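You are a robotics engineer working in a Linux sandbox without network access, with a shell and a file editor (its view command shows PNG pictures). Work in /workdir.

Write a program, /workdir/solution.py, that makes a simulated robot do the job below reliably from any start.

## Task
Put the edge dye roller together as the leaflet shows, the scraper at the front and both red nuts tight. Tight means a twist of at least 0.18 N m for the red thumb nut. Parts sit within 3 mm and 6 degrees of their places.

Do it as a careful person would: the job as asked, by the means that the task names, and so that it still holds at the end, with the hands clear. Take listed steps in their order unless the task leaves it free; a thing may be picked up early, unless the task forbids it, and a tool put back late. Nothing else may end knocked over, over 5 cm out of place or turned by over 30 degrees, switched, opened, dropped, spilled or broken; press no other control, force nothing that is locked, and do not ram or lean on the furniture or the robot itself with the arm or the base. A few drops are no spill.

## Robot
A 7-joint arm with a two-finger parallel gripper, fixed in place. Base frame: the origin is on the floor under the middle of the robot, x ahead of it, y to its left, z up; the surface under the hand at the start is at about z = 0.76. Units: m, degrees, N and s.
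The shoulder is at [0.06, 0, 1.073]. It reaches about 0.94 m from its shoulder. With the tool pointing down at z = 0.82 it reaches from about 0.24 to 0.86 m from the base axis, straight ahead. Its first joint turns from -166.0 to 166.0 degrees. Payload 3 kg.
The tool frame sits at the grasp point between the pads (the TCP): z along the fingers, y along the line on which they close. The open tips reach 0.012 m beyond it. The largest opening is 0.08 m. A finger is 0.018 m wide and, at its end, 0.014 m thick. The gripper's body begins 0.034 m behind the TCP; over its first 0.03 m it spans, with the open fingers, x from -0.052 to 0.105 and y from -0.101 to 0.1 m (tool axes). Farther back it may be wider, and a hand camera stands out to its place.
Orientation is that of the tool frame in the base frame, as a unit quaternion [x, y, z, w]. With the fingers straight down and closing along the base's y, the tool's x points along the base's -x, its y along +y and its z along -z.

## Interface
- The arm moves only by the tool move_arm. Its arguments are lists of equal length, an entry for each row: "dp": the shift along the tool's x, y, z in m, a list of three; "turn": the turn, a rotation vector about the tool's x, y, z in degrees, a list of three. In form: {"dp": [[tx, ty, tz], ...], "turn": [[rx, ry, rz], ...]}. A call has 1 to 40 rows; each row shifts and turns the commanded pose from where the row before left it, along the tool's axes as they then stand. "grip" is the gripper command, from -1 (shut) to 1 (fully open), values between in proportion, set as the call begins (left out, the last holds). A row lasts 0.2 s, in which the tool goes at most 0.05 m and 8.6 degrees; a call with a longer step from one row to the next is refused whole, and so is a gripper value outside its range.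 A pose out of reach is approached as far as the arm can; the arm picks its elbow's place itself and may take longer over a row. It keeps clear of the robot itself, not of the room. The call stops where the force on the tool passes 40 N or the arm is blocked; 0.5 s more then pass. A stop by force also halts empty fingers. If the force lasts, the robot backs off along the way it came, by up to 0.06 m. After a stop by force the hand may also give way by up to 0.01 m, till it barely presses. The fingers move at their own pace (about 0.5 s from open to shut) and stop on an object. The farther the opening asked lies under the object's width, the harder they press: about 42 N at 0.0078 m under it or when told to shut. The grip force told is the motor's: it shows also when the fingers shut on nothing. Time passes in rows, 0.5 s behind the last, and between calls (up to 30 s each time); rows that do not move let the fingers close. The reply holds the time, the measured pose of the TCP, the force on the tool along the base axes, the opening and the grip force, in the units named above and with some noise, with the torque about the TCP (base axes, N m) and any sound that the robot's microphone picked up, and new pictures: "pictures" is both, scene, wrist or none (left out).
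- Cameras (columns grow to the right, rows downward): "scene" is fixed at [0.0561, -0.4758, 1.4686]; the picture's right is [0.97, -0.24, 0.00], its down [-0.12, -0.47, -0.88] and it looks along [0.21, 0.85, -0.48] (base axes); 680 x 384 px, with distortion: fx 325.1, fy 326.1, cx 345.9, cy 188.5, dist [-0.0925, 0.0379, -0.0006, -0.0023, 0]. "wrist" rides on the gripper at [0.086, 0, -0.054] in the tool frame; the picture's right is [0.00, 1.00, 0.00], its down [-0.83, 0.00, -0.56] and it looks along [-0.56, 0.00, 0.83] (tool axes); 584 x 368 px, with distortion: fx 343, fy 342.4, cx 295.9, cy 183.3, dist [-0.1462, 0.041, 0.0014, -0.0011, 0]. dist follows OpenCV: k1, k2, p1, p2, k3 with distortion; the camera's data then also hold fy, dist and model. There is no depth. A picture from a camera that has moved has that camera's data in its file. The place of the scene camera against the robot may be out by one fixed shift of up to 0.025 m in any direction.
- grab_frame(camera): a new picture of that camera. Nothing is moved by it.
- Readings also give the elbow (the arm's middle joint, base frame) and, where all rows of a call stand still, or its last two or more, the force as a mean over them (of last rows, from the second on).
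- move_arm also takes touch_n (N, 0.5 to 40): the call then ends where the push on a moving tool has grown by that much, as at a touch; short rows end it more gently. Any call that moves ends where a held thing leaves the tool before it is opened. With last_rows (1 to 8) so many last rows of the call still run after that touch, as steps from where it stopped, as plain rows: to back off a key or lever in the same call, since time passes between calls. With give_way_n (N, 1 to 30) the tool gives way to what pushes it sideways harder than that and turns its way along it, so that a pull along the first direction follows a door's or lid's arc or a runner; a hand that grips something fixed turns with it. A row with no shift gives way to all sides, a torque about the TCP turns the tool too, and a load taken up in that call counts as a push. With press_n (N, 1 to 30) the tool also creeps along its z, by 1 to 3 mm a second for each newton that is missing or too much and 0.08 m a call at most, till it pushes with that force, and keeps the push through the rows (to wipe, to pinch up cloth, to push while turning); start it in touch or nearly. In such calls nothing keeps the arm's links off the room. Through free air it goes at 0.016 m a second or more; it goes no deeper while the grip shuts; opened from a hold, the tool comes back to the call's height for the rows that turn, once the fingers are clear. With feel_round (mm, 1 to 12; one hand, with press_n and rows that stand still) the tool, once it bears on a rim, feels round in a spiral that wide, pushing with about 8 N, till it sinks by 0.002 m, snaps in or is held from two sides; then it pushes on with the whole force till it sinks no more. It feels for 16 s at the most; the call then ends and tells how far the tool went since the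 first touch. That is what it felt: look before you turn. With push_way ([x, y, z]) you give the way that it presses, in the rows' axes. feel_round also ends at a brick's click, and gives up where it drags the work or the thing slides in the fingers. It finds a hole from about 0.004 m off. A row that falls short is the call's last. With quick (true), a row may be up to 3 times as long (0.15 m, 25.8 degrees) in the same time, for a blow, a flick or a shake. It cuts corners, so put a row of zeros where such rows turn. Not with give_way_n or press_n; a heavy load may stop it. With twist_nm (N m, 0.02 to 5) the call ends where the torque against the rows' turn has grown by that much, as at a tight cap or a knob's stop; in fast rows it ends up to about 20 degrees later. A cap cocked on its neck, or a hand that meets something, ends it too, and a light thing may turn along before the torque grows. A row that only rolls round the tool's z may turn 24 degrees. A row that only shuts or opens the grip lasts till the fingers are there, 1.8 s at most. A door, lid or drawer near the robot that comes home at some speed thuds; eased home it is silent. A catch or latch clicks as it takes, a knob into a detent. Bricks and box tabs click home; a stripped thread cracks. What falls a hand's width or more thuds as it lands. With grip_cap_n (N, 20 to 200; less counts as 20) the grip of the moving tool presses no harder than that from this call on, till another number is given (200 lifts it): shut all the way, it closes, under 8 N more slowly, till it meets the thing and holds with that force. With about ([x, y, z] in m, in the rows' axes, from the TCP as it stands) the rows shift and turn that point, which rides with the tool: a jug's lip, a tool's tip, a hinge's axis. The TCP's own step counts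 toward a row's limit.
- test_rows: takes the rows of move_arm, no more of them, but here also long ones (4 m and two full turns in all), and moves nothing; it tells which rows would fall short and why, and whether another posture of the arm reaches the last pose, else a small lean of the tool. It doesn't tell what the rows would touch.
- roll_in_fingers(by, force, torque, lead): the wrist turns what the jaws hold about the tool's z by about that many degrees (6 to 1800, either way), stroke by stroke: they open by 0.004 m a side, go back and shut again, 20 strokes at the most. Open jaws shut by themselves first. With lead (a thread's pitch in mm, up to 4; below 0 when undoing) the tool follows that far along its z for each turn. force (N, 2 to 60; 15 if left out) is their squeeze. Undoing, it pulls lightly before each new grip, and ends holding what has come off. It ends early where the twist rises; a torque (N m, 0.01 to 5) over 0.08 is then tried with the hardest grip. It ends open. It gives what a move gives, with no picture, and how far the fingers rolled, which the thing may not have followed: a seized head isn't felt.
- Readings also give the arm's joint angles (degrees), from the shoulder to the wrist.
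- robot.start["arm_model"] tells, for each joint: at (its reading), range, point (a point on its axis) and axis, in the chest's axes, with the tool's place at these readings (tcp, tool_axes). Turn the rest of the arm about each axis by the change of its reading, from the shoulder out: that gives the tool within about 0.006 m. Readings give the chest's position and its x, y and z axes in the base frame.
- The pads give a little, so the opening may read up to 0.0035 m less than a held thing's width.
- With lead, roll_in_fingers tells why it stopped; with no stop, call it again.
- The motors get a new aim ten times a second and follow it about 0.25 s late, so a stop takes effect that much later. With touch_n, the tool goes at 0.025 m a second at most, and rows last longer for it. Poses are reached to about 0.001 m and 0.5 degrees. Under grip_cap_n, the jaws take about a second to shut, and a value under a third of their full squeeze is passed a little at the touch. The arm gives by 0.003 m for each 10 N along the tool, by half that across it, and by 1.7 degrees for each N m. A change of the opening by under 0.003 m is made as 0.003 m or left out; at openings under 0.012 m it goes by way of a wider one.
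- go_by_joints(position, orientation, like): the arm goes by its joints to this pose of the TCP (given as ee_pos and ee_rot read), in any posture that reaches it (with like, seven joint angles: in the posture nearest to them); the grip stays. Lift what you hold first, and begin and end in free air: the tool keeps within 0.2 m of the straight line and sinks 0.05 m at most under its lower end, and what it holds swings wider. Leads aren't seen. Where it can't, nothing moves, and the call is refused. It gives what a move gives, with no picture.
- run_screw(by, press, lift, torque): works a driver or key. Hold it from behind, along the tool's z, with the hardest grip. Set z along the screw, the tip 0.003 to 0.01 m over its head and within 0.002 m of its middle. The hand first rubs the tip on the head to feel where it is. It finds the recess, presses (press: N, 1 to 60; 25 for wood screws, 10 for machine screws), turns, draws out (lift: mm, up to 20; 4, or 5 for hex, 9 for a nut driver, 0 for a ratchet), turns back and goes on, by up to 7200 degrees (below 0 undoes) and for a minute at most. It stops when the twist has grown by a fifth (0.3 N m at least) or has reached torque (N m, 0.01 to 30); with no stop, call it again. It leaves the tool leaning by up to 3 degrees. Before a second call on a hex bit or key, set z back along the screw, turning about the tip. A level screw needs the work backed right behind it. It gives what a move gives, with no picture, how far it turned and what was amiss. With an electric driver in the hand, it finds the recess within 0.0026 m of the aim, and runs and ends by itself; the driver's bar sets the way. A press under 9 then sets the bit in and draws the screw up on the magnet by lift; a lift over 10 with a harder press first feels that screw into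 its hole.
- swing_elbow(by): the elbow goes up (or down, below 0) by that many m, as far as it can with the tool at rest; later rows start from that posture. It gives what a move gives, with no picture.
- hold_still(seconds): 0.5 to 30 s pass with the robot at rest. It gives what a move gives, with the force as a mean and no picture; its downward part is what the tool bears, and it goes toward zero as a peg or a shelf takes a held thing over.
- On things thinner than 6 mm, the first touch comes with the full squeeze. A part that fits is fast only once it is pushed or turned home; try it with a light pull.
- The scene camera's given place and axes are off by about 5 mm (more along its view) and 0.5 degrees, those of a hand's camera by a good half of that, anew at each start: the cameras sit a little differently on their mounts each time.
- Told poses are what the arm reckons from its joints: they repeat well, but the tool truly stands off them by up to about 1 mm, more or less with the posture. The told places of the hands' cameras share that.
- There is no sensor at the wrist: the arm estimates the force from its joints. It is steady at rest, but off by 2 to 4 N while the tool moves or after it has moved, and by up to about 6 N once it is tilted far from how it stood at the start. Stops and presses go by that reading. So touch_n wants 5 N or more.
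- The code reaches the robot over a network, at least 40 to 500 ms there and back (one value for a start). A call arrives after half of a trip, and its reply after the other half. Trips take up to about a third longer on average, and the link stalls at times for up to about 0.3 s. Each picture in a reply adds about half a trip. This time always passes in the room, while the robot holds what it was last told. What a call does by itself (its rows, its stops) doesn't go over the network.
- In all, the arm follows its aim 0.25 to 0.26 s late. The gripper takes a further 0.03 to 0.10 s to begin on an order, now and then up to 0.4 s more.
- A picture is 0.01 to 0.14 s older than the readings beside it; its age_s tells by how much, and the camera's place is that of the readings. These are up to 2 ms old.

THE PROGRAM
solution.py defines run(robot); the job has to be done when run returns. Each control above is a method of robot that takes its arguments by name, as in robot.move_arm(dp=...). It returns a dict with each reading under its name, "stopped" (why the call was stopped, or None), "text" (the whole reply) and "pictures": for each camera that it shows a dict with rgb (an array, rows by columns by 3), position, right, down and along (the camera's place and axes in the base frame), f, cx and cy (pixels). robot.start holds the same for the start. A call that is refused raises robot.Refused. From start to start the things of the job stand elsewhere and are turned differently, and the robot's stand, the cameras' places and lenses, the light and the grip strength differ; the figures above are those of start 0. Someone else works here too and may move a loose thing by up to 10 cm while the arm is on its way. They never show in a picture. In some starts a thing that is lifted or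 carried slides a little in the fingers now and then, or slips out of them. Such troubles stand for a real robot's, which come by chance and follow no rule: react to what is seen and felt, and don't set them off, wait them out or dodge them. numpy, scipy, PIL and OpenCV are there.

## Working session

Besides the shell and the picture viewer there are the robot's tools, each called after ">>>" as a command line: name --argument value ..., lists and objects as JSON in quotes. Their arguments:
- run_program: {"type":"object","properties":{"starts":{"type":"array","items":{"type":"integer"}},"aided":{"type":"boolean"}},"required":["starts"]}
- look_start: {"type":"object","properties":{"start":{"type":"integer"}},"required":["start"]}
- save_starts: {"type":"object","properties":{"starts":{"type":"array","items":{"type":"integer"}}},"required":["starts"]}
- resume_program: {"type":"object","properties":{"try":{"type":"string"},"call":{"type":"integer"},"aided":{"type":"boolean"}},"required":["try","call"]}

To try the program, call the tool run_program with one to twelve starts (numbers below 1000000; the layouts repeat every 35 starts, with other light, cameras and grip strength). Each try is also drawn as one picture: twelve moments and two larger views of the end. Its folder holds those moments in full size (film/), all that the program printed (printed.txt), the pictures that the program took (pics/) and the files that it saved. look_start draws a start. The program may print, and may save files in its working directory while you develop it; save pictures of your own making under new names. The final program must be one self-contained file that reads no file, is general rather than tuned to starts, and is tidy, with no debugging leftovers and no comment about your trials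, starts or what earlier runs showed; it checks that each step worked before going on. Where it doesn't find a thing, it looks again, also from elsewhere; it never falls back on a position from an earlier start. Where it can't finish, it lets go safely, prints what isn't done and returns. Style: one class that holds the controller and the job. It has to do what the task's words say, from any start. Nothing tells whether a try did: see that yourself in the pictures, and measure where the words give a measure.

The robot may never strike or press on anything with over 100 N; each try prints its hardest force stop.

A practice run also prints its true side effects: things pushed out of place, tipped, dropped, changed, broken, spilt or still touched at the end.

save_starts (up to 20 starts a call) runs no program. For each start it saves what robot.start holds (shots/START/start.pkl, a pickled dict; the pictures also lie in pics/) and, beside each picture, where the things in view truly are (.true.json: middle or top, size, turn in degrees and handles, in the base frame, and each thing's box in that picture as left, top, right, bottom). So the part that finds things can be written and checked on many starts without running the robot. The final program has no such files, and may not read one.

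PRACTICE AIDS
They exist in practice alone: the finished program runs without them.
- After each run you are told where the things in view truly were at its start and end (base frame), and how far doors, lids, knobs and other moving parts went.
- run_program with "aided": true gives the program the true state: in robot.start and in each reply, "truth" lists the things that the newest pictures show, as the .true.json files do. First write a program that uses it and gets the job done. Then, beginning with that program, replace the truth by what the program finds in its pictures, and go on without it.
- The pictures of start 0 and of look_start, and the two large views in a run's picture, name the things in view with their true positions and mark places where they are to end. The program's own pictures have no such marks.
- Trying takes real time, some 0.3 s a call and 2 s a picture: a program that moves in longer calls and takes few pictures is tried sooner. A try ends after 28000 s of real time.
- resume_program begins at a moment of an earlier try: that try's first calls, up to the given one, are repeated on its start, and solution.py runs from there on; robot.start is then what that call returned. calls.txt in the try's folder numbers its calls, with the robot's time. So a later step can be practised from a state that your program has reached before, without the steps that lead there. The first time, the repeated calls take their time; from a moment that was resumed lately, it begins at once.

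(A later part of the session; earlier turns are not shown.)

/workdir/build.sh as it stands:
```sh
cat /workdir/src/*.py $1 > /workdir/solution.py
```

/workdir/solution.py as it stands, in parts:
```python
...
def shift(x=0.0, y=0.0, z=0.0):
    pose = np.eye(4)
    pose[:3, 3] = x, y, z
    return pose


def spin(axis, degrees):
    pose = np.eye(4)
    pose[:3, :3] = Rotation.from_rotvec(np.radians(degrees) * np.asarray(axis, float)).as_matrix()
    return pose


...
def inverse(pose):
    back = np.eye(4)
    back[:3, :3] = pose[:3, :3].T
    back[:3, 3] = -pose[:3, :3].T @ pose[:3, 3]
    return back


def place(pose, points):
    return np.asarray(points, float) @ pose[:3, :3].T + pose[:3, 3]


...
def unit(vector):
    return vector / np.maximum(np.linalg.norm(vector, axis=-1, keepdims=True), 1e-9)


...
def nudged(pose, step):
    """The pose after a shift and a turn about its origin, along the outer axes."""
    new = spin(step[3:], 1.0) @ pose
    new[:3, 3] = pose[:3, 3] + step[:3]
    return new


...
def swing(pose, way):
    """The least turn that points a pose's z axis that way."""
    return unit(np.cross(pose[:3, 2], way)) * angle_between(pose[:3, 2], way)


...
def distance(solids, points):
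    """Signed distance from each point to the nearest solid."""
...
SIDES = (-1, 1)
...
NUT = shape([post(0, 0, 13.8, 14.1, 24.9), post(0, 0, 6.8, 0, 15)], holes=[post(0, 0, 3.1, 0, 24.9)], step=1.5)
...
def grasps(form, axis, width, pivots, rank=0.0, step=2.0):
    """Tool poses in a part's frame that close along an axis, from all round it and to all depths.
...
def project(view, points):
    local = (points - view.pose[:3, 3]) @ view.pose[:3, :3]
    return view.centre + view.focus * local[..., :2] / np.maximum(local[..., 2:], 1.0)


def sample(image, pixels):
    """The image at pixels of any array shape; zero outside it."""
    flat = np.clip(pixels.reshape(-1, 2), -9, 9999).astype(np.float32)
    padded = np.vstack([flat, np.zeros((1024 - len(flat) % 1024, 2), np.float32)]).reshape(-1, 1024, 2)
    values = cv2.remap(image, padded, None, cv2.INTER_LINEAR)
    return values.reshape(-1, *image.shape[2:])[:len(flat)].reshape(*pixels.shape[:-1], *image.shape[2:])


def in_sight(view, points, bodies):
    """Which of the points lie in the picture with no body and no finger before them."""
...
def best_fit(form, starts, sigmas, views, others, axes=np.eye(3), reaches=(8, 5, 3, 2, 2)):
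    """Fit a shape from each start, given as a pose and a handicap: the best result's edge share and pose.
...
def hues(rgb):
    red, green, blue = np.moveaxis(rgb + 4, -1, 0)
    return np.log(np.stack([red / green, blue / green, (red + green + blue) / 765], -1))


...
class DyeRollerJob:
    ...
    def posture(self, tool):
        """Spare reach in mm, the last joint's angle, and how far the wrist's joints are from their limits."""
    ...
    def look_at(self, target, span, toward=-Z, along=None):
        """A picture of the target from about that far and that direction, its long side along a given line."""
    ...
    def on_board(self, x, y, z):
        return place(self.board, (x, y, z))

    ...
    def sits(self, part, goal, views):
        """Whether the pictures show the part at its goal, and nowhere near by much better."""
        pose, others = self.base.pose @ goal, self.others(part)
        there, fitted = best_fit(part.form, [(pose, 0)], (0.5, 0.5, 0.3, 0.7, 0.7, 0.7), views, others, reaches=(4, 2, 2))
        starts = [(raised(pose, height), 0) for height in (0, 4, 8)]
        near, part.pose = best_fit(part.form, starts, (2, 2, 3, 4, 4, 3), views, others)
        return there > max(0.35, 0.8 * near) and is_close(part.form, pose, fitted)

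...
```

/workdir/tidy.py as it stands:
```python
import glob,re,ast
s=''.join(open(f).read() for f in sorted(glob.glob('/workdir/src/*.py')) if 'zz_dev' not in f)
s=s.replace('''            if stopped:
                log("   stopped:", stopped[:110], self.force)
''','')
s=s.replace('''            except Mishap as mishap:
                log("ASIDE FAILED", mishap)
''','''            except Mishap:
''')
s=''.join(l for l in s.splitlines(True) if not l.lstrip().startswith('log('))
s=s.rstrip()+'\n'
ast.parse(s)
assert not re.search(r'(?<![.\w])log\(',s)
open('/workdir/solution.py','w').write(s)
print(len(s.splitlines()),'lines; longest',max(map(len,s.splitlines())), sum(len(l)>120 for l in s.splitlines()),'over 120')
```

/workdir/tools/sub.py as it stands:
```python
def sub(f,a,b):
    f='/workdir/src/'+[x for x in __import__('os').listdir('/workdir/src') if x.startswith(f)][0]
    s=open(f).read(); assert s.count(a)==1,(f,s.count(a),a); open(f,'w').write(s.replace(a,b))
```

```bash
cd /workdir && cat > /tmp/e.py <<'EOF'
from sub import sub
sub('a_','''from collections import Counter
''','''"""Puts the edge dye roller together: tank, scraper, bearing blocks, roller, fence plate and the two thumb nuts.

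The parts are found by fitting their shapes to the edges in the hand camera's pictures. Each is gripped in the way
that suits both its place and its seat, lined up by sight and lowered till it sits. Lengths are in mm, angles in
degrees, and poses are 4 x 4 matrices.
"""
from collections import Counter
''')
sub('a_','''    rows = [(form.solids + np.r_[by, np.zeros(6)], form.blunt + np.r_[by, np.zeros(6)], form.edges + by, form.ways, form.faces)
            for form, by in zip(forms, shifts)]
''','''    rows = [(form.solids + np.r_[by, np.zeros(6)], form.blunt + np.r_[by, np.zeros(6)], form.edges + by,
             form.ways, form.faces) for form, by in zip(forms, shifts)]
''')
sub('b_','''            [grasp for a in range(0, 180, 20) for grasp in grasps(NUT, spin(Z, a)[:3, 1], 27.6, [(0, 0, 19.5)], step=3.0)],
''','''            [grasp for a in range(0, 180, 20)
             for grasp in grasps(NUT, spin(Z, a)[:3, 1], 27.6, [(0, 0, 19.5)], step=3.0)],
''')
sub('c_','''    hue_step = np.take_along_axis(np.log((profile[:, 4:] + 1) / (profile[:, :-4] + 1)).std(2), best, 1) * crease[:, None]
''','''    hue_steps = np.log((profile[:, 4:] + 1) / (profile[:, :-4] + 1)).std(2)
    hue_step = np.take_along_axis(hue_steps, best, 1) * crease[:, None]
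''')
sub('d_','''"""The likeliest poses of a part that may lie in any way, on anything: drawn where its colour shows, then refined."""''','''"""The likeliest poses of a part that may lie anyhow, on anything: drawn where its colour shows, then refined."""''')
sub('d_','''    colours = [hues(sample(view.rgb, project(view, inside[in_sight(view, inside, others)]))) - view.wood for view in views]
''','''    colours = [hues(sample(view.rgb, project(view, inside[in_sight(view, inside, others)]))) - view.wood
               for view in views]
''')
sub('e_','''            bend = np.arccos(np.minimum(1, (self.forearm ** 2 + span ** 2 - self.upper_arm ** 2) / (2 * self.forearm * span)))
            dip, side = bend[..., None] + np.radians(self.forearm_dip), unit(np.cross(Z, wrist))
''','''            cosine = (self.forearm ** 2 + span ** 2 - self.upper_arm ** 2) / (2 * self.forearm * span)
            dip = np.arccos(np.minimum(1, cosine))[..., None] + np.radians(self.forearm_dip)
            side = unit(np.cross(Z, wrist))
''')
sub('e_','''            turning = [nudged(pose, np.r_[(detour - 1) * (self.on_board(0, -90, height) - pose[:3, 3]), swing(pose, -Z)])
                       for pose in (up, over) if detour]
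''','''            front = self.on_board(0, -90, height)
            turning = [nudged(pose, np.r_[(detour - 1) * (front - pose[:3, 3]), swing(pose, -Z)])
                       for pose in (up, over) if detour]
''')
sub('e_','''        views = [self.look_at(self.on_board(70 * side, -20, 0), 330, axes @ (0, 0.15, -1), axes[:, 0]) for side in SIDES]
''','''        views = [self.look_at(self.on_board(x, -20, 0), 330, axes @ (0, 0.15, -1), axes[:, 0]) for x in (-70, 70)]
''')
sub('g_','''        spots = place(self.board, list(product(np.arange(-260.0, 261, 10), np.arange(radius - 130, 70 - radius, 10), [8])))
''','''        grid = product(np.arange(-260.0, 261, 10), np.arange(radius - 130, 70 - radius, 10), [8])
        spots = place(self.board, list(grid))
''')
sub('g_','''            poses += [shift(*spot - 8 * Z) @ spin(Z, yaw) @ rest for rest, period in rests for yaw in range(0, period, 30)]
''','''            poses += [shift(*spot - 8 * Z) @ spin(Z, yaw) @ rest
                      for rest, period in rests for yaw in range(0, period, 30)]
''')
sub('g_','''            moves, sigmas, reaches = product((0, 6, 12), (0, -5, 5), (0, -10, 10)), (3, 1.5, 3, 1, 4, 1), (8, 5, 3, 2, 2)
        else:
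            moves, sigmas, reaches = product((0, -4, -8), [0], [0]), (0.4, 0.4, 1, 0.5, 1, 0.5), (4, 3, 2, 2)
''','''            moves = product((0, 6, 12), (0, -5, 5), (0, -10, 10))
            sigmas, reaches = (3, 1.5, 3, 1, 4, 1), (8, 5, 3, 2, 2)
        else:
            moves = product((0, -4, -8), [0], [0])
            sigmas, reaches = (0.4, 0.4, 1, 0.5, 1, 0.5), (4, 3, 2, 2)
''')
sub('g_','''                options.append((cost - 10 * upright + 0.01 * abs(self.posture(tool)[1] - self.posture(self.tool)[1]), tool))
''','''                roll = abs(self.posture(tool)[1] - self.posture(self.tool)[1])
                options.append((cost - 10 * upright + 0.01 * roll, tool))
''')
sub('g_','''        there, fitted = best_fit(part.form, [(pose, 0)], (0.5, 0.5, 0.3, 0.7, 0.7, 0.7), views, others, reaches=(4, 2, 2))
''','''        sigmas = (0.5, 0.5, 0.3, 0.7, 0.7, 0.7)
        there, fitted = best_fit(part.form, [(pose, 0)], sigmas, views, others, reaches=(4, 2, 2))
''')
sub('h_','''            holds = [spin(Z, -angle) @ shift(0, 0, 95 + abs(lean) / 8) @ spin(Y, 180 + lean) for angle in range(0, 360, 6)]
''','''            first = shift(0, 0, 95 + abs(lean) / 8) @ spin(Y, 180 + lean)
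            holds = [spin(Z, -angle) @ first for angle in range(0, 360, 6)]
''')
sub('h_','''                    return min(starts, key=lambda hold: abs(self.posture(axis @ hold)[1] + 3 * count + 45)), 6 * (count - 1)
''','''                    start = min(starts, key=lambda hold: abs(self.posture(axis @ hold)[1] + 3 * count + 45))
                    return start, 6 * (count - 1)
''')
sub('z_run','''"""A loose part that keeps the hand from doing its work on this one, and the plan that takes it out of the way."""''','''"""A loose part that keeps the hand from its work on this one, and the plan that takes it out of the way."""''')
sub('z_run','''            gaps = distance(part.form.solids, place(inverse(part.pose), (low - backs[:, None, None] * ahead).reshape(-1, 3)))
            gaps = gaps.reshape(len(backs), -1).min(1)
''','''            track = place(inverse(part.pose), (low - backs[:, None, None] * ahead).reshape(-1, 3))
            gaps = distance(part.form.solids, track).reshape(len(backs), -1).min(1)
''')
EOF
cd tools && PYTHONPATH=. python /tmp/e.py && cd .. && python tidy.py && awk 'length>120 {print FILENAME": "FNR": "length": "$0}' solution.py; sh build.sh; python -c "import solution"
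```

```text
1699 lines; longest 120 0 over 120
```

>>> run_program --starts '[113,115,116,117,118,119,120,121,122,124,125,127]'

```text
start 113: the program ran to its end; ended at 1178 s after 532 calls; force stops 0; side effects: none; picture: runs/044_start113/film.png
truly, at the start (base frame, m): dye tank middle [0.443, 0.506, 0.784], turned -65.0 degrees; orange scraper middle [0.359, 0.556, 0.788], turned -45.0 degrees; bearing block middle [0.467, 0.403, 0.791], turned -77.0 degrees; bearing block middle [0.539, 0.552, 0.791], turned 36.0 degrees; brass roller middle [0.666, 0.256, 0.794], turned -45.0 degrees; fence plate middle [0.718, 0.355, 0.777], turned 42.0 degrees; red thumb nut middle [0.737, 0.185, 0.781], turned -45.0 degrees; red thumb nut middle [0.81, 0.232, 0.781], turned -28.0 degrees; dye roller board middle [0.585, 0.415, 0.778], turned -45.0 degrees; dye roller base middle [0.606, 0.436, 0.81], turned -45.0 degrees
truly, at the end (base frame, m): dye tank middle [0.606, 0.435, 0.804], turned -45.0 degrees; orange scraper middle [0.589, 0.417, 0.812], turned -45.0 degrees; bearing block middle [0.636, 0.405, 0.811], turned -45.0 degrees; bearing block middle [0.576, 0.464, 0.811], turned 136.0 degrees; brass roller middle [0.606, 0.434, 0.825], turned -45.0 degrees; fence plate middle [0.606, 0.434, 0.841], turned -45.0 degrees; red thumb nut middle [0.59, 0.479, 0.849], turned -55.0 degrees; red thumb nut middle [0.65, 0.42, 0.849], turned -33.0 degrees; dye roller base middle [0.606, 0.435, 0.81], turned -45.0 degrees; dye roller board middle [0.586, 0.414, 0.778], turned -45.0 degrees; cobbler's hammer middle [0.918, 0.478, 0.774], turned -84.0 degrees
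The dye roller is assembled.

start 115: the program ran to its end; ended at 1388 s after 617 calls; force stops 0; side effects: none; picture: runs/044_start115/film.png
truly, at the start (base frame, m): dye tank middle [0.445, 0.41, 0.784], turned 133.0 degrees; orange scraper middle [0.323, 0.592, 0.788], turned -45.0 degrees; bearing block middle [0.434, 0.537, 0.791], turned -122.0 degrees; bearing block middle [0.349, 0.619, 0.791], turned 15.0 degrees; brass roller middle [0.62, 0.281, 0.791], turned -165.0 degrees; fence plate middle [0.7, 0.382, 0.777], turned -35.0 degrees; red thumb nut middle [0.701, 0.221, 0.781], turned -45.0 degrees; red thumb nut middle [0.776, 0.288, 0.781], turned -45.0 degrees; dye roller board middle [0.549, 0.45, 0.778], turned -45.0 degrees; dye roller base middle [0.571, 0.472, 0.81], turned -45.0 degrees
truly, at the end (base frame, m): dye tank middle [0.572, 0.471, 0.804], turned -45.0 degrees; orange scraper middle [0.556, 0.453, 0.812], turned -45.0 degrees; bearing block middle [0.601, 0.442, 0.811], turned -45.0 degrees; bearing block middle [0.543, 0.502, 0.811], turned -45.0 degrees; brass roller middle [0.572, 0.472, 0.825], turned 135.0 degrees; fence plate middle [0.572, 0.472, 0.841], turned -45.0 degrees; red thumb nut middle [0.557, 0.515, 0.849], turned -62.0 degrees; red thumb nut middle [0.616, 0.456, 0.849], turned -83.0 degrees; dye roller base middle [0.572, 0.472, 0.81], turned -45.0 degrees; dye roller board middle [0.551, 0.451, 0.778], turned -45.0 degrees; cobbler's hammer middle [0.882, 0.513, 0.774], turned -84.0 degrees
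[c93 p31] MISHAP the bearing block slipped out of the fingers
[c150 p52] MISHAP the bearing block is not where it was
[c174 p63] PARK bearing block 46.56 56 [-7.    0.   21.9  69.28 69.28 69.28] [-249.78  -65.8    18.43   91.36   51.78  -91.36]
The dye roller is assembled.

start 116: the program ran to its end; ended at 1356 s after 528 calls; force stops 0; side effects: none; picture: runs/044_start116/film.png
truly, at the start (base frame, m): dye tank middle [0.549, 0.592, 0.784], turned -45.0 degrees; orange scraper middle [0.394, 0.592, 0.788], turned -45.0 degrees; bearing block middle [0.445, 0.514, 0.791], turned 169.0 degrees; bearing block middle [0.461, 0.634, 0.791], turned -4.0 degrees; brass roller middle [0.686, 0.286, 0.791], turned -112.0 degrees; fence plate middle [0.785, 0.374, 0.777], turned -124.0 degrees; red thumb nut middle [0.772, 0.221, 0.781], turned -45.0 degrees; red thumb nut middle [0.841, 0.275, 0.781], turned -159.0 degrees
truly, at the end (base frame, m): dye tank middle [0.642, 0.474, 0.804], turned -45.0 degrees; orange scraper middle [0.625, 0.457, 0.812], turned -45.0 degrees; bearing block middle [0.613, 0.504, 0.811], turned 135.0 degrees; bearing block middle [0.671, 0.445, 0.811], turned -45.0 degrees; brass roller middle [0.642, 0.475, 0.825], turned -45.0 degrees; fence plate middle [0.642, 0.475, 0.841], turned -45.0 degrees; red thumb nut middle [0.627, 0.518, 0.849], turned -62.0 degrees; red thumb nut middle [0.686, 0.459, 0.849], turned -161.0 degrees; dye roller base middle [0.642, 0.474, 0.81], turned -45.0 degrees; dye roller board middle [0.621, 0.452, 0.778], turned -45.0 degrees; cobbler's hammer middle [0.953, 0.514, 0.774], turned -84.0 degrees
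Assembled, but not seen in place: scraper.

start 117: the program ran to its end; ended at 1911 s after 649 calls; force stops 0; side effects: none; picture: runs/044_start117/film.png
truly, at the start (base frame, m): dye tank middle [0.534, 0.455, 0.784], turned 40.0 degrees; orange scraper middle [0.465, 0.45, 0.788], turned -45.0 degrees; bearing block middle [0.498, 0.355, 0.791], turned -94.0 degrees; bearing block middle [0.529, 0.571, 0.791], turned -97.0 degrees; brass roller middle [0.772, 0.15, 0.794], turned -45.0 degrees; fence plate middle [0.618, 0.252, 0.777], turned -65.0 degrees; red thumb nut middle [0.843, 0.079, 0.781], turned -45.0 degrees; red thumb nut middle [0.895, 0.116, 0.781], turned -13.0 degrees
truly, at the end (base frame, m): dye tank middle [0.712, 0.33, 0.804], turned -45.0 degrees; bearing block middle [0.682, 0.36, 0.811], turned 135.0 degrees; brass roller middle [0.712, 0.331, 0.825], turned -45.0 degrees; fence plate middle [0.711, 0.33, 0.841], turned -45.0 degrees; red thumb nut middle [0.832, 0.052, 0.781], turned -14.0 degrees; red thumb nut middle [0.696, 0.374, 0.849], turned -27.0 degrees; dye roller board middle [0.69, 0.309, 0.778], turned -45.0 degrees; dye roller base middle [0.711, 0.33, 0.81], turned -45.0 degrees; dye roller leaflet middle [1.117, -0.05, 0.893], turned -48.0 degrees
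[c88 p30] MISHAP the bearing block slipped out of the fingers
[c143 p51] PARK bearing block 52.27 72 [-7.96  0.   16.84  0.   96.    0.  ] [-239.8   -89.9    19.65 -127.2     0.17  127.2 ]
[c167 p57] PARK bearing block 38.11 78 [ -5.88   0.    38.09   0.   144.     0.  ] [-151.71  -92.44    0.75    0.      0.    134.61]
[c286 p90] MISHAP the thumb nut slipped out of the fingers
[c450 p125] NO GRASP thumb nut
[c450 p125] SHOVE thumb nut [ 27.5  -47.63   0.  ] [226.93 -37.94  12.48 -57.98 170.41   0.  ] [-15.55 -58.98   0.  ]
[c460 p127] MISHAP the thumb nut is not where it was
[c484 p138] NO GRASP thumb nut
[c484 p138] MISHAP there is no way to grip the thumb nut
[c502 p146] NO GRASP thumb nut
[c502 p146] MISHAP there is no way to grip the thumb nut
[c520 p154] NO GRASP thumb nut
[c520 p154] MISHAP there is no way to grip the thumb nut
[c538 p162] NO GRASP thumb nut
[c538 p162] MISHAP there is no way to grip the thumb nut
[c556 p170] NO GRASP thumb nut
[c556 p170] MISHAP there is no way to grip the thumb nut
[c574 p178] NO GRASP thumb nut
[c574 p178] MISHAP there is no way to grip the thumb nut
[c592 p186] NO GRASP thumb nut
[c592 p186] MISHAP there is no way to grip the thumb nut
[c610 p194] NO GRASP thumb nut
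[c610 p194] MISHAP there is no way to grip the thumb nut
[c628 p202] NO GRASP thumb nut
[c628 p202] MISHAP there is no way to grip the thumb nut
[c646 p210] NO GRASP thumb nut
[c646 p210] MISHAP there is no way to grip the thumb nut
Stopped, because there is no way to grip the thumb nut. Not done: thumb nut.

start 118: the program ran to its end; ended at 1058 s after 486 calls; force stops 0; side effects: none; picture: runs/044_start118/film.png
truly, at the start (base frame, m): dye tank middle [0.517, 0.568, 0.784], turned -121.0 degrees; orange scraper middle [0.429, 0.486, 0.788], turned -45.0 degrees; bearing block middle [0.486, 0.487, 0.791], turned 45.0 degrees; bearing block middle [0.584, 0.293, 0.791], turned -40.0 degrees; brass roller middle [0.721, 0.174, 0.791], turned 57.0 degrees; fence plate middle [0.811, 0.26, 0.777], turned -45.0 degrees; red thumb nut middle [0.807, 0.115, 0.781], turned -45.0 degrees; red thumb nut middle [0.865, 0.15, 0.781], turned -162.0 degrees; dye roller board middle [0.655, 0.345, 0.778], turned -45.0 degrees; dye roller base middle [0.677, 0.366, 0.81], turned -45.0 degrees
truly, at the end (base frame, m): dye tank middle [0.678, 0.368, 0.804], turned -45.0 degrees; orange scraper middle [0.66, 0.35, 0.812], turned -45.0 degrees; bearing block middle [0.707, 0.338, 0.811], turned -45.0 degrees; bearing block middle [0.648, 0.397, 0.811], turned -45.0 degrees; brass roller middle [0.678, 0.368, 0.825], turned 135.0 degrees; fence plate middle [0.678, 0.368, 0.841], turned -45.0 degrees; red thumb nut middle [0.662, 0.411, 0.849], turned -54.0 degrees; red thumb nut middle [0.721, 0.352, 0.849], turned 174.0 degrees; dye roller base middle [0.677, 0.367, 0.81], turned -45.0 degrees; dye roller board middle [0.656, 0.346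, 0.778], turned -45.0 degrees; cobbler's hammer middle [0.988, 0.408, 0.774], turned -84.0 degrees
The dye roller is assembled.

start 119: the program ran to its end; ended at 1392 s after 649 calls; force stops 0; side effects: none; picture: runs/044_start119/film.png
truly, at the start (base frame, m): dye tank middle [0.585, 0.292, 0.784], turned 55.0 degrees; orange scraper middle [0.429, 0.486, 0.788], turned -45.0 degrees; bearing block middle [0.466, 0.407, 0.791], turned 43.0 degrees; bearing block middle [0.614, 0.483, 0.791], turned -17.0 degrees; brass roller middle [0.737, 0.185, 0.794], turned -45.0 degrees; fence plate middle [0.836, 0.259, 0.777], turned -55.0 degrees; red thumb nut middle [0.809, 0.132, 0.781], turned -17.0 degrees; red thumb nut middle [0.882, 0.182, 0.781], turned -45.0 degrees
truly, at the end (base frame, m): dye tank middle [0.678, 0.365, 0.804], turned -45.0 degrees; orange scraper middle [0.66, 0.347, 0.812], turned 135.0 degrees; bearing block middle [0.708, 0.336, 0.811], turned -45.0 degrees; bearing block middle [0.648, 0.394, 0.811], turned -45.0 degrees; brass roller middle [0.678, 0.364, 0.825], turned -45.0 degrees; fence plate middle [0.678, 0.365, 0.841], turned -45.0 degrees; red thumb nut middle [0.662, 0.409, 0.849], turned -38.0 degrees; red thumb nut middle [0.722, 0.35, 0.849], turned -54.0 degrees; dye roller base middle [0.678, 0.365, 0.81], turned -45.0 degrees; dye roller board middle [0.657, 0.344, 0.778], turned -45.0 degrees; cobbler's hammer middle [0.988, 0.407, 0.774], turned -84.0 degrees
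[c64 p21] MISHAP the scraper slipped out of the fingers
[c88 p32] PARK scraper 103.95 55 [  0.    11.93  20.25  73.68 -73.68  66.34] [-276.14 -100.05   13.67   52.33   90.79   90.79]
[c113 p38] PARK scraper 64.36 66 [  0.     9.4    6.06  28.19 -28.19  86.76] [ 28.   -49.81  35.32 156.     0.     0.  ]
[c264 p82] MISHAP the fence plate slipped out of the fingers
The dye roller is assembled.

start 120: the program ran to its end; ended at 1208 s after 542 calls; force stops 0; side effects: none; picture: runs/044_start120/film.png
truly, at the start (base frame, m): dye tank middle [0.564, 0.161, 0.784], turned 82.0 degrees; orange scraper middle [0.394, 0.38, 0.788], turned -45.0 degrees; bearing block middle [0.341, 0.372, 0.791], turned -169.0 degrees; bearing block middle [0.569, 0.354, 0.791], turned -139.0 degrees; brass roller middle [0.701, 0.079, 0.794], turned -45.0 degrees; fence plate middle [0.806, 0.139, 0.777], turned 57.0 degrees; red thumb nut middle [0.762, -0.008, 0.781], turned 20.0 degrees; red thumb nut middle [0.865, 0.078, 0.781], turned -156.0 degrees
truly, at the end (base frame, m): dye tank middle [0.641, 0.26, 0.804], turned -45.0 degrees; orange scraper middle [0.623, 0.243, 0.812], turned -45.0 degrees; bearing block middle [0.67, 0.23, 0.811], turned 135.0 degrees; bearing block middle [0.611, 0.29, 0.811], turned -45.0 degrees; brass roller middle [0.641, 0.261, 0.825], turned -45.0 degrees; fence plate middle [0.641, 0.26, 0.841], turned -45.0 degrees; red thumb nut middle [0.684, 0.244, 0.849], turned -39.0 degrees; red thumb nut middle [0.625, 0.304, 0.849], turned -166.0 degrees; dye roller base middle [0.64, 0.26, 0.81], turned -45.0 degrees; dye roller board middle [0.62, 0.238, 0.778], turned -45.0 degrees; cobbler's hammer middle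 [0.953, 0.301, 0.774], turned -84.0 degrees
[c357 p90] MISHAP the thumb nut slipped out of the fingers
The dye roller is assembled.

start 121: the program ran to its end; ended at 1175 s after 559 calls; force stops 0; side effects: none; picture: runs/044_start121/film.png
truly, at the start (base frame, m): dye tank middle [0.431, 0.718, 0.782], turned -28.0 degrees; orange scraper middle [0.394, 0.592, 0.788], turned -45.0 degrees; bearing block middle [0.466, 0.547, 0.791], turned -68.0 degrees; bearing block middle [0.544, 0.516, 0.791], turned 128.0 degrees; brass roller middle [0.701, 0.292, 0.794], turned -45.0 degrees; fence plate middle [0.776, 0.366, 0.777], turned -45.0 degrees; red thumb nut middle [0.772, 0.221, 0.781], turned -45.0 degrees; red thumb nut middle [0.846, 0.288, 0.781], turned -45.0 degrees
truly, at the end (base frame, m): dye tank middle [0.641, 0.471, 0.804], turned -45.0 degrees; orange scraper middle [0.624, 0.453, 0.812], turned -45.0 degrees; bearing block middle [0.67, 0.441, 0.811], turned -46.0 degrees; bearing block middle [0.611, 0.5, 0.811], turned 134.0 degrees; brass roller middle [0.641, 0.471, 0.825], turned -45.0 degrees; fence plate middle [0.64, 0.472, 0.841], turned -46.0 degrees; red thumb nut middle [0.625, 0.515, 0.849], turned -79.0 degrees; red thumb nut middle [0.684, 0.455, 0.849], turned -81.0 degrees; dye roller base middle [0.64, 0.471, 0.81], turned -45.0 degrees; dye roller board middle [0.62, 0.45, 0.778], turned -45.0 degrees; cobbler's hammer middle [0.953, 0.514, 0.774], turned -84.0 degrees
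[c362 p92] MISHAP the thumb nut is not where it was
The dye roller is assembled.

start 122: the program ran to its end; ended at 1276 s after 585 calls; force stops 0; side effects: none; picture: runs/044_start122/film.png
truly, at the start (base frame, m): dye tank middle [0.471, 0.622, 0.784], turned -144.0 degrees; orange scraper middle [0.323, 0.592, 0.788], turned -45.0 degrees; bearing block middle [0.368, 0.663, 0.791], turned 9.0 degrees; bearing block middle [0.453, 0.417, 0.791], turned -59.0 degrees; brass roller middle [0.631, 0.291, 0.794], turned -45.0 degrees; fence plate middle [0.506, 0.339, 0.776], turned -43.0 degrees; red thumb nut middle [0.682, 0.216, 0.781], turned -147.0 degrees; red thumb nut middle [0.77, 0.281, 0.781], turned 73.0 degrees; dye roller board middle [0.549, 0.45, 0.778], turned -45.0 degrees; dye roller base middle [0.571, 0.472, 0.81], turned -45.0 degrees
truly, at the end (base frame, m): dye tank middle [0.571, 0.471, 0.804], turned -46.0 degrees; orange scraper middle [0.553, 0.454, 0.812], turned -46.0 degrees; bearing block middle [0.541, 0.501, 0.811], turned -46.0 degrees; bearing block middle [0.599, 0.442, 0.811], turned -45.0 degrees; brass roller middle [0.571, 0.472, 0.825], turned -46.0 degrees; fence plate middle [0.57, 0.471, 0.841], turned -45.0 degrees; red thumb nut middle [0.614, 0.455, 0.849], turned -150.0 degrees; red thumb nut middle [0.555, 0.515, 0.849], turned 54.0 degrees; dye roller base middle [0.57, 0.471, 0.81], turned -45.0 degrees; dye roller board middle [0.549, 0.45, 0.778], turned -45.0 degrees; cobbler's hammer middle [0.882, 0.513, 0.774], turned -84.0 degrees
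[c207 p65] MISHAP the thumb nut slipped out of the fingers
[c231 p76] NO GRASP thumb nut
[c231 p76] PARK thumb nut 34.32 45.6 [  4.47   0.     9.45   0.   -24.     0.  ] [-121.43 -115.67   20.98 -133.78  -25.66  -97.12]
[c392 p107] MISHAP the thumb nut is not where it was
The dye roller is assembled.

start 124: the program ran to its end; ended at 1202 s after 514 calls; force stops 0; side effects: none; picture: runs/044_start124/film.png
truly, at the start (base frame, m): dye tank middle [0.451, 0.634, 0.784], turned -81.0 degrees; orange scraper middle [0.359, 0.556, 0.788], turned -45.0 degrees; bearing block middle [0.34, 0.517, 0.791], turned 95.0 degrees; bearing block middle [0.426, 0.448, 0.791], turned -63.0 degrees; brass roller middle [0.677, 0.251, 0.791], turned 93.0 degrees; fence plate middle [0.74, 0.33, 0.777], turned -45.0 degrees; red thumb nut middle [0.737, 0.185, 0.781], turned -45.0 degrees; red thumb nut middle [0.795, 0.214, 0.781], turned 143.0 degrees
truly, at the end (base frame, m): dye tank middle [0.606, 0.438, 0.804], turned -45.0 degrees; orange scraper middle [0.589, 0.42, 0.812], turned -45.0 degrees; bearing block middle [0.635, 0.408, 0.811], turned 135.0 degrees; bearing block middle [0.576, 0.468, 0.811], turned -46.0 degrees; brass roller middle [0.606, 0.438, 0.825], turned 135.0 degrees; fence plate middle [0.606, 0.438, 0.841], turned -45.0 degrees; red thumb nut middle [0.59, 0.481, 0.849], turned -49.0 degrees; red thumb nut middle [0.65, 0.422, 0.849], turned 128.0 degrees; dye roller base middle [0.606, 0.437, 0.81], turned -45.0 degrees; dye roller board middle [0.585, 0.416, 0.778], turned -45.0 degrees; cobbler's hammer middle [0.918, 0.478, 0.774], turned -84.0 degrees
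The dye roller is assembled.

start 125: the program ran to its end; ended at 1213 s after 578 calls; force stops 0; side effects: none; picture: runs/044_start125/film.png
truly, at the start (base frame, m): dye tank middle [0.488, 0.542, 0.784], turned -126.0 degrees; orange scraper middle [0.394, 0.521, 0.788], turned -45.0 degrees; bearing block middle [0.553, 0.454, 0.791], turned 127.0 degrees; bearing block middle [0.453, 0.424, 0.791], turned 30.0 degrees; brass roller middle [0.701, 0.221, 0.794], turned -45.0 degrees; fence plate middle [0.776, 0.295, 0.777], turned -45.0 degrees; red thumb nut middle [0.772, 0.15, 0.781], turned -45.0 degrees; red thumb nut middle [0.815, 0.174, 0.781], turned -48.0 degrees
truly, at the end (base frame, m): dye tank middle [0.642, 0.4, 0.804], turned -45.0 degrees; orange scraper middle [0.624, 0.384, 0.812], turned -45.0 degrees; bearing block middle [0.613, 0.43, 0.811], turned 135.0 degrees; bearing block middle [0.672, 0.37, 0.811], turned -45.0 degrees; brass roller middle [0.643, 0.4, 0.825], turned -45.0 degrees; fence plate middle [0.642, 0.4, 0.841], turned -45.0 degrees; red thumb nut middle [0.626, 0.444, 0.849], turned -68.0 degrees; red thumb nut middle [0.686, 0.384, 0.849], turned -60.0 degrees; dye roller base middle [0.642, 0.4, 0.81], turned -45.0 degrees; dye roller board middle [0.621, 0.379, 0.778], turned -45.0 degrees; cobbler's hammer middle [0.953, 0.443, 0.774], turned -84.0 degrees
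[c32 p12] MISHAP the dye tank slipped out of the fingers
[c240 p77] MISHAP the thumb nut slipped out of the fingers
The dye roller is assembled.

start 127: the program ran to its end; ended at 1212 s after 539 calls; force stops 0; side effects: none; picture: runs/044_start127/film.png
truly, at the start (base frame, m): dye tank middle [0.559, 0.474, 0.784], turned -139.0 degrees; orange scraper middle [0.394, 0.45, 0.788], turned -45.0 degrees; bearing block middle [0.49, 0.312, 0.791], turned 61.0 degrees; bearing block middle [0.426, 0.481, 0.791], turned -127.0 degrees; brass roller middle [0.677, 0.148, 0.791], turned 162.0 degrees; fence plate middle [0.776, 0.224, 0.777], turned -45.0 degrees; red thumb nut middle [0.772, 0.079, 0.781], turned -45.0 degrees; red thumb nut middle [0.846, 0.146, 0.781], turned -45.0 degrees
truly, at the end (base frame, m): dye tank middle [0.642, 0.331, 0.804], turned -45.0 degrees; orange scraper middle [0.624, 0.314, 0.812], turned -45.0 degrees; bearing block middle [0.612, 0.361, 0.811], turned 135.0 degrees; bearing block middle [0.671, 0.302, 0.811], turned 135.0 degrees; brass roller middle [0.642, 0.331, 0.825], turned 135.0 degrees; fence plate middle [0.642, 0.331, 0.841], turned -45.0 degrees; red thumb nut middle [0.626, 0.375, 0.849], turned -57.0 degrees; red thumb nut middle [0.685, 0.316, 0.849], turned -78.0 degrees; dye roller base middle [0.641, 0.331, 0.81], turned -45.0 degrees; dye roller board middle [0.62, 0.31, 0.778], turned -45.0 degrees; cobbler's hammer middle [0.953, 0.372, 0.774], turned -84.0 degrees
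[c37 p18] MISHAP the dye tank is not where it was
The dye roller is assembled.
```

```bash
cd /workdir && ls -la --time-style=full-iso runs/ | tail -14; for d in runs/044_*; do echo $d $(stat -c %y $d/log.txt | cut -c12-19) $(stat -c %y $d/pics/$(ls $d/pics | head -1) | cut -c12-19); done; sed -n '/c270/,/c505/p' runs/044_start117/log.txt | grep -v 'base \|stroke\|  nut' | cut -c1-260 | tail -50
```

```text
drwxr-xr-x   4 agent agent 4096 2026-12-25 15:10:54.134188154 +0000 043_start3
drwxr-xr-x   4 agent agent 4096 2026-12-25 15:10:57.518188297 +0000 043_start34
drwxr-xr-x   4 agent agent 4096 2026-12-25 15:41:18.574265106 +0000 044_start113
drwxr-xr-x   4 agent agent 4096 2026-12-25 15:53:22.034295621 +0000 044_start115
drwxr-xr-x   4 agent agent 4096 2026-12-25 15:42:37.030268415 +0000 044_start116
drwxr-xr-x   4 agent agent 4096 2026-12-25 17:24:54.226527272 +0000 044_start117
drwxr-xr-x   4 agent agent 4096 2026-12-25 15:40:24.638262831 +0000 044_start118
drwxr-xr-x   4 agent agent 4096 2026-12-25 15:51:35.670291134 +0000 044_start119
drwxr-xr-x   4 agent agent 4096 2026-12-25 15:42:40.038268542 +0000 044_start120
drwxr-xr-x   4 agent agent 4096 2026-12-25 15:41:11.202264795 +0000 044_start121
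drwxr-xr-x   4 agent agent 4096 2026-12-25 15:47:04.094279680 +0000 044_start122
drwxr-xr-x   4 agent agent 4096 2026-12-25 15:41:33.846265750 +0000 044_start124
drwxr-xr-x   4 agent agent 4096 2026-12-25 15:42:17.774267603 +0000 044_start125
drwxr-xr-x   4 agent agent 4096 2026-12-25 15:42:10.562267299 +0000 044_start127
runs/044_start113 15:40:22 00:00:00
runs/044_start115 15:52:04 00:00:00
runs/044_start116 15:41:34 00:00:00
runs/044_start117 17:23:14 00:00:00
runs/044_start118 15:39:22 00:00:00
runs/044_start119 15:49:47 00:00:00
runs/044_start120 15:41:39 00:00:00
runs/044_start121 15:40:05 00:00:00
runs/044_start122 15:45:33 00:00:00
runs/044_start124 15:40:37 00:00:00
runs/044_start125 15:41:25 00:00:00
runs/044_start127 15:41:07 00:00:00
[c570 p176] sits fence plate 0.65 0.65 [-0.39 -0.11  0.38  0.21 -0.07 -0.09] [-0.43 -0.14  0.43  0.22 -0.05 -0.07]
[c570 p176] sits thumb nut 0.7 0.7 [-0.53 -0.6   0.03  0.17  0.07 -0.  ] [-0.6  -0.66  0.06  0.09  0.2   0.  ]
[c570 p176] sits bearing block 0.57 0.56 [-0.67  0.28  0.05 -0.11  0.25  0.12] [-0.81  0.27 -0.02 -0.08  0.59  0.12]
[c574 p178] inspect thumb nut 0.68 [ 0.1  -0.31 -0.   -0.35  0.04 -0.02]
[c574 p178] NO GRASP thumb nut
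[c574 p178] MISHAP there is no way to grip the thumb nut
[c582 p181] inspect thumb nut 0.67 [-0.14  0.02  0.01 -0.05  0.01 -0.02]
[c588 p184] sits dye tank 0.64 0.65 [ 0.32 -0.22  0.35 -0.03  0.09  0.06] [ 0.45 -0.16  1.1   0.3  -0.35  0.03]
[c588 p184] sits scraper 0.57 0.43 [ 0.54  0.55 -0.01 -0.23  0.07 -0.  ] [-2.6  -2.69  5.44  1.61  0.36 -0.01]
[c588 p184] sits bearing block 0.65 0.65 [ 0.13 -0.05  0.2  -0.3   0.15 -0.34] [ 0.06 -0.07  0.57 -0.35  0.24 -0.34]
[c588 p184] sits roller 0.62 0.62 [ 0.16  0.47  0.4  -0.12 -0.12 -0.16] [ 0.19  0.4   0.55 -0.27 -0.28 -0.39]
[c588 p184] sits fence plate 0.65 0.64 [-0.28  0.15  0.43  0.2  -0.2  -0.04] [-0.3   0.14  0.47  0.23 -0.2  -0.03]
[c588 p184] sits thumb nut 0.69 0.69 [-0.29 -0.27  0.11  0.1  -0.08 -0.  ] [-0.32 -0.29  0.14  0.09 -0.05 -0.01]
[c588 p184] sits bearing block 0.56 0.57 [-0.55  0.73  0.05  0.26  0.35  0.2 ] [-0.65  0.88 -0.11  0.64  0.73  0.2 ]
[c592 p186] inspect thumb nut 0.68 [ 0.17  0.24 -0.1   0.16 -0.02  0.01]
[c592 p186] NO GRASP thumb nut
[c592 p186] MISHAP there is no way to grip the thumb nut
[c600 p189] inspect thumb nut 0.67 [ 0.15 -0.18 -0.15 -0.04  0.01 -0.15]
[c606 p192] sits dye tank 0.64 0.64 [ 0.07 -0.45  0.4  -0.06  0.21  0.06] [ 0.13 -0.47  0.79  0.09 -0.01  0.03]
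[c606 p192] sits scraper 0.59 0.39 [ 0.44  0.19 -0.04 -0.08  0.25  0.13] [-3.48 -2.54  6.28  1.1  -0.52 -0.71]
[c606 p192] sits bearing block 0.66 0.66 [-0.02 -0.18  0.25 -0.27  0.15 -0.35] [-0.1  -0.19  0.6  -0.25  0.25 -0.37]
[c606 p192] sits roller 0.63 0.64 [-0.02  0.28  0.23 -0.13 -0.14 -0.14] [ 0.02  0.21  0.3  -0.28 -0.28 -0.33]
[c606 p192] sits fence plate 0.65 0.66 [-0.41 -0.01  0.37  0.15 -0.03 -0.05] [-0.43 -0.02  0.41  0.16 -0.03 -0.05]
[c606 p192] sits thumb nut 0.7 0.71 [-0.47 -0.48  0.05  0.11 -0.08 -0.  ] [-0.51 -0.54  0.08  0.04 -0.02 -0.  ]
[c606 p192] sits bearing block 0.58 0.58 [-0.65  0.46  0.1   0.12  0.31  0.13] [-0.73  0.51  0.11  0.31  0.56  0.11]
[c610 p194] inspect thumb nut 0.67 [-0.37  0.02 -0.06  0.18 -0.02  0.28]
[c610 p194] NO GRASP thumb nut
[c610 p194] MISHAP there is no way to grip the thumb nut
[c618 p197] inspect thumb nut 0.68 [ 0.05 -0.18  0.56 -0.31  0.04 -0.19]
[c624 p200] sits dye tank 0.64 0.64 [ 0.15 -0.38  0.38 -0.12  0.09  0.02] [ 0.21 -0.39  0.74 -0.   -0.14 -0.01]
[c624 p200] sits scraper 0.59 0.41 [ 0.56  0.18 -0.03  0.03  0.4   0.24] [-3.35 -2.41  5.88  0.91 -0.49 -0.95]
[c624 p200] sits bearing block 0.64 0.64 [-0.03  0.01  0.13 -0.25  0.23 -0.23] [-0.09  0.01  0.44 -0.21  0.28 -0.21]
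[c624 p200] sits roller 0.62 0.62 [ 0.01  0.44  0.24 -0.16 -0.16 -0.13] [ 0.04  0.41  0.3  -0.25 -0.26 -0.26]
[c624 p200] sits fence plate 0.64 0.64 [-0.39  0.1   0.29  0.08 -0.13 -0.08] [-0.41  0.08  0.33  0.1  -0.13 -0.08]
[c624 p200] sits thumb nut 0.69 0.69 [-0.39 -0.28  0.01  0.1  -0.18 -0.  ] [-0.41 -0.3   0.02  0.07 -0.15 -0.01]
[c624 p200] sits bearing block 0.6 0.6 [-0.65  0.55  0.07  0.06  0.47  0.21] [-0.71  0.65  0.04  0.44  0.59  0.16]
[c628 p202] inspect thumb nut 0.68 [ 0.05  0.18 -0.26  0.06 -0.01 -0.06]
[c628 p202] NO GRASP thumb nut
[c628 p202] MISHAP there is no way to grip the thumb nut
[c636 p205] inspect thumb nut 0.67 [-0.16 -0.06  0.33  0.14 -0.02  0.26]
[c642 p208] sits dye tank 0.64 0.64 [-0.08 -0.46  0.39 -0.02  0.28  0.08] [-0.06 -0.45  0.82  0.19  0.11  0.08]
[c642 p208] sits scraper 0.62 0.38 [ 0.39  0.09 -0.07 -0.09  0.29  0.16] [-3.01 -3.29  6.23  1.79  0.58  0.06]
[c642 p208] sits bearing block 0.66 0.65 [-0.17 -0.14  0.2  -0.21  0.26 -0.26] [-0.25 -0.15  0.52 -0.14  0.34 -0.26]
[c642 p208] sits roller 0.64 0.64 [-0.1   0.29  0.09 -0.16 -0.16 -0.13] [-0.07  0.25  0.12 -0.27 -0.28 -0.24]
[c642 p208] sits fence plate 0.64 0.64 [-0.47  0.04  0.25  0.11 -0.03 -0.11] [-0.5   0.02  0.29  0.12 -0.02 -0.1 ]
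[c642 p208] sits thumb nut 0.7 0.7 [-0.52 -0.41 -0.03  0.18 -0.17 -0.  ] [-0.55 -0.45 -0.02  0.13 -0.1  -0.  ]
[c642 p208] sits bearing block 0.57 0.57 [-0.68  0.42  0.08  0.03  0.21  0.08] [-0.82  0.49 -0.11  0.2   0.66  0.07]
[c646 p210] inspect thumb nut 0.67 [-0.03 -0.2  -0.17 -0.14  0.02 -0.13]
[c646 p210] NO GRASP thumb nut
[c646 p210] MISHAP there is no way to grip the thumb nut
```

View /workdir/runs/044_start117/film.png

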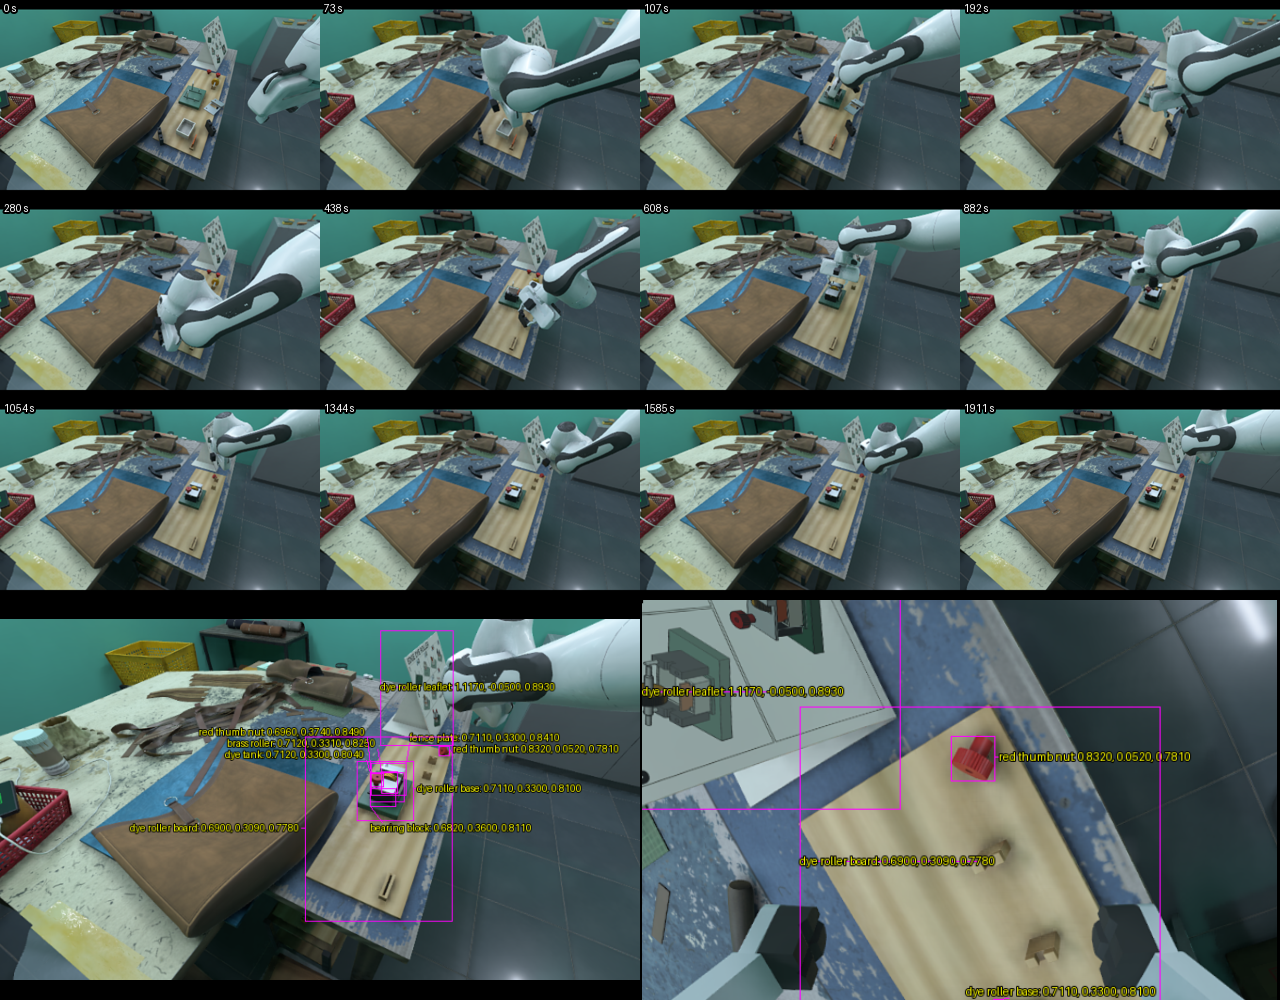

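```bash
cd /workdir && grep -n '' runs/044_start117/log.txt | awk -F'[c ]' '{n=$2+0; if ((n>=262 && n<=330) || (n>=440 && n<=486)) print}' | grep -v 'base \|stroke\|  nut\|sits' | cut -c1-330; cat tools/tr.py
```

```text
172:[c262 p83] sight fence plate 0.65 [-0.15 -0.3  -0.31 -0.32 -0.11  0.06]
174:[c262 p83]   off [-0.67 -0.83 40.37  0.27 -0.22 -0.88]
175:[c265 p84] sight fence plate 0.65 [ 0.02  0.04 -0.03 -0.1   0.04 -0.08]
177:[c265 p84]   off [ 0.54  0.28 34.3  -0.07 -0.02  0.56]
178:[c267 p85] sight fence plate 0.68 [-0.02 -0.04  0.06  0.17  0.15  0.06]
180:[c267 p85]   off [ 0.24  0.05 27.6  -0.1   0.17  0.3 ]
181:[c269 p86] sight fence plate 0.66 [ 0.01  0.    0.01 -0.05 -0.02  0.01]
183:[c269 p86]   off [ 0.66 -0.74 19.18 -0.08  0.11 -0.52]
184:[c270 p86]   lowered [ 0.13 -0.69 -0.33  0.17 -0.17 -0.09] [0.2 0.  3.6]
187:[c277 p89] inspect thumb nut 0.71 [-0.26 -0.86  0.11 -0.44  0.23 34.48]
188:[c277 p89] planned thumb nut
189:[c277 p89] plan thumb nut 8.58 45.6 [  0.1   -0.04  18.51  30.23 171.44  -1.58] [-42.  20.  74.   0.   0.  60.]
190:[c280 p90] refit thumb nut 0.66 0.67 [-0.26  0.31  0.29  0.19 -0.14 -0.01] 123.5
191:[c284 p90] gripped 27.0 31.9 [ 0.9 -0.9  0.5] [-0.36  0.1  -0.21 -0.03  0.11 -0.11]
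192:[c286 p90]    stopped: stopped in row 5: the held thing left the tool; the commanded pose is now the measured one [ 0.6  2.1 -0.4]
193:[c286 p90] MISHAP the thumb nut slipped out of the fingers
195:[c294 p93] inspect thumb nut 0.05 [  0.63   2.38  -1.71   8.21   8.92 -74.3 ]
196:[c300 p96]    [('thumb', [281, -22, -1, 0, 0, -1], 0.71), ('thumb', [249, -82, 6, -57, 45, 90], 0.66)]
197:[c300 p96]    [('thumb', [281, -22, -1, 0, 0, -1], 0.71), ('thumb', [249, -82, 6, -57, 45, 90], 0.66)]
205:[c310 p101] inspect thumb nut 0.72 [-0.56 -1.17  0.52  0.24  1.19 48.29]
206:[c310 p101] planned thumb nut
207:[c310 p101] plan thumb nut 21.92 45.6 [ -0.62   0.52  21.33  53.72 147.58 -11.42] [-42.  20.  74.   0.   0.  80.]
208:[c313 p102] refit thumb nut 0.7 0.71 [ 0.38  0.18 -0.11  0.13 -0.76 -0.02] 130.0
209:[c317 p102] gripped 27.0 32.2 [ 0.2  0.  -0.8] [-0.06  0.24  0.71 -0.04 -0.3   0.06]
210:[c320 p103] sight thumb nut 0.61 [ 0.23  0.39 -0.37 -0.2  -0.83  0.09]
212:[c320 p103]   off [-0.32  1.35 32.51  0.36 -0.49 -0.49]
213:[c324 p104] sight thumb nut 0.63 [-0.03 -0.08  0.04  0.1   0.08 -0.04]
215:[c324 p104]   off [-0.34 -0.32 23.45 -0.1   0.22  0.04]
216:[c326 p105] sight thumb nut 0.63 [ 0.01 -0.02 -0.01  0.01  0.01 -0.01]
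218:[c326 p105]   off [ 0.66  0.25 17.53  0.2  -0.36  0.03]
219:[c328 p106] sight thumb nut 0.63 [ 0.09  0.03 -0.06 -0.05 -0.02  0.02]
221:[c328 p106]   off [-0.18 -0.58 11.11 -0.03  0.2   0.1 ]
222:[c329 p106]    stopped: stopped in row 7: the force on the tool changed by as much as was asked; the commanded pose now lies on the ro [ 2.  -0.3  0.9]
223:[c329 p106]   lowered [-0.91  0.33  0.51 -0.03  0.18  0.1 ] [ 2.  -0.3  0.9]
273:[c443 p123]    stopped: stopped in row 2: the torque grew by the amount asked; the commanded pose is now the measured one [ 1.3  0.9 -0.3]
275:[c450 p125] inspect thumb nut 0.67 [-0.39 -0.57 -0.21  0.46  0.51  0.46]
276:[c450 p125] NO GRASP thumb nut
277:[c450 p125] SHOVE thumb nut [ 27.5  -47.63   0.  ] [226.93 -37.94  12.48 -57.98 170.41   0.  ] [-15.55 -58.98   0.  ]
278:[c460 p127] inspect thumb nut 0.3 [ 5.78 -1.22  0.48 -0.8   0.31 20.51]
279:[c460 p127] MISHAP the thumb nut is not where it was
281:[c468 p130] inspect thumb nut 0.3 [ 6.5  -1.13 -0.78 -1.1   0.43 20.3 ]
282:[c474 p133]    [('thumb', [288, -122, 7, -70, 34, 112], 0.67)]
283:[c474 p133]    [('thumb', [288, -122, 7, -70, 34, 112], 0.67)]
292:[c484 p138] inspect thumb nut 0.68 [ 0.58 -0.02 -1.25 -0.71  0.13 -0.17]
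293:[c484 p138] NO GRASP thumb nut
294:[c484 p138] MISHAP there is no way to grip the thumb nut
from dev import *
def at(folder,k,layout=None):
    """job restored at picture k (1-based as in the log's p number) with snap() returning that picture"""
    layout=int(folder.split('start')[1])%35
    job=restore(Record(start=None),folder,k-1,layout)
    fs=sorted(glob.glob(f'/workdir/runs/{folder}/pics/*_wrist.png'),key=lambda f:int(os.path.basename(f).split('_')[0]))
    n=len(pickle.load(open(f'/workdir/runs/{folder}/trace.pkl','rb')))
    f=fs[len(fs)-n+k-1]
    view=make_view(loadpic(f)); view.name=f
    view.pose=view.told@job.mount; view.tool=view.told@inverse(job.camera_on_tool); view.hand=[fingers_at(view.tool,job.width)]
    view.wood=wood_colour(view,job.board)
    job.snap=lambda: view
    return job,view
```

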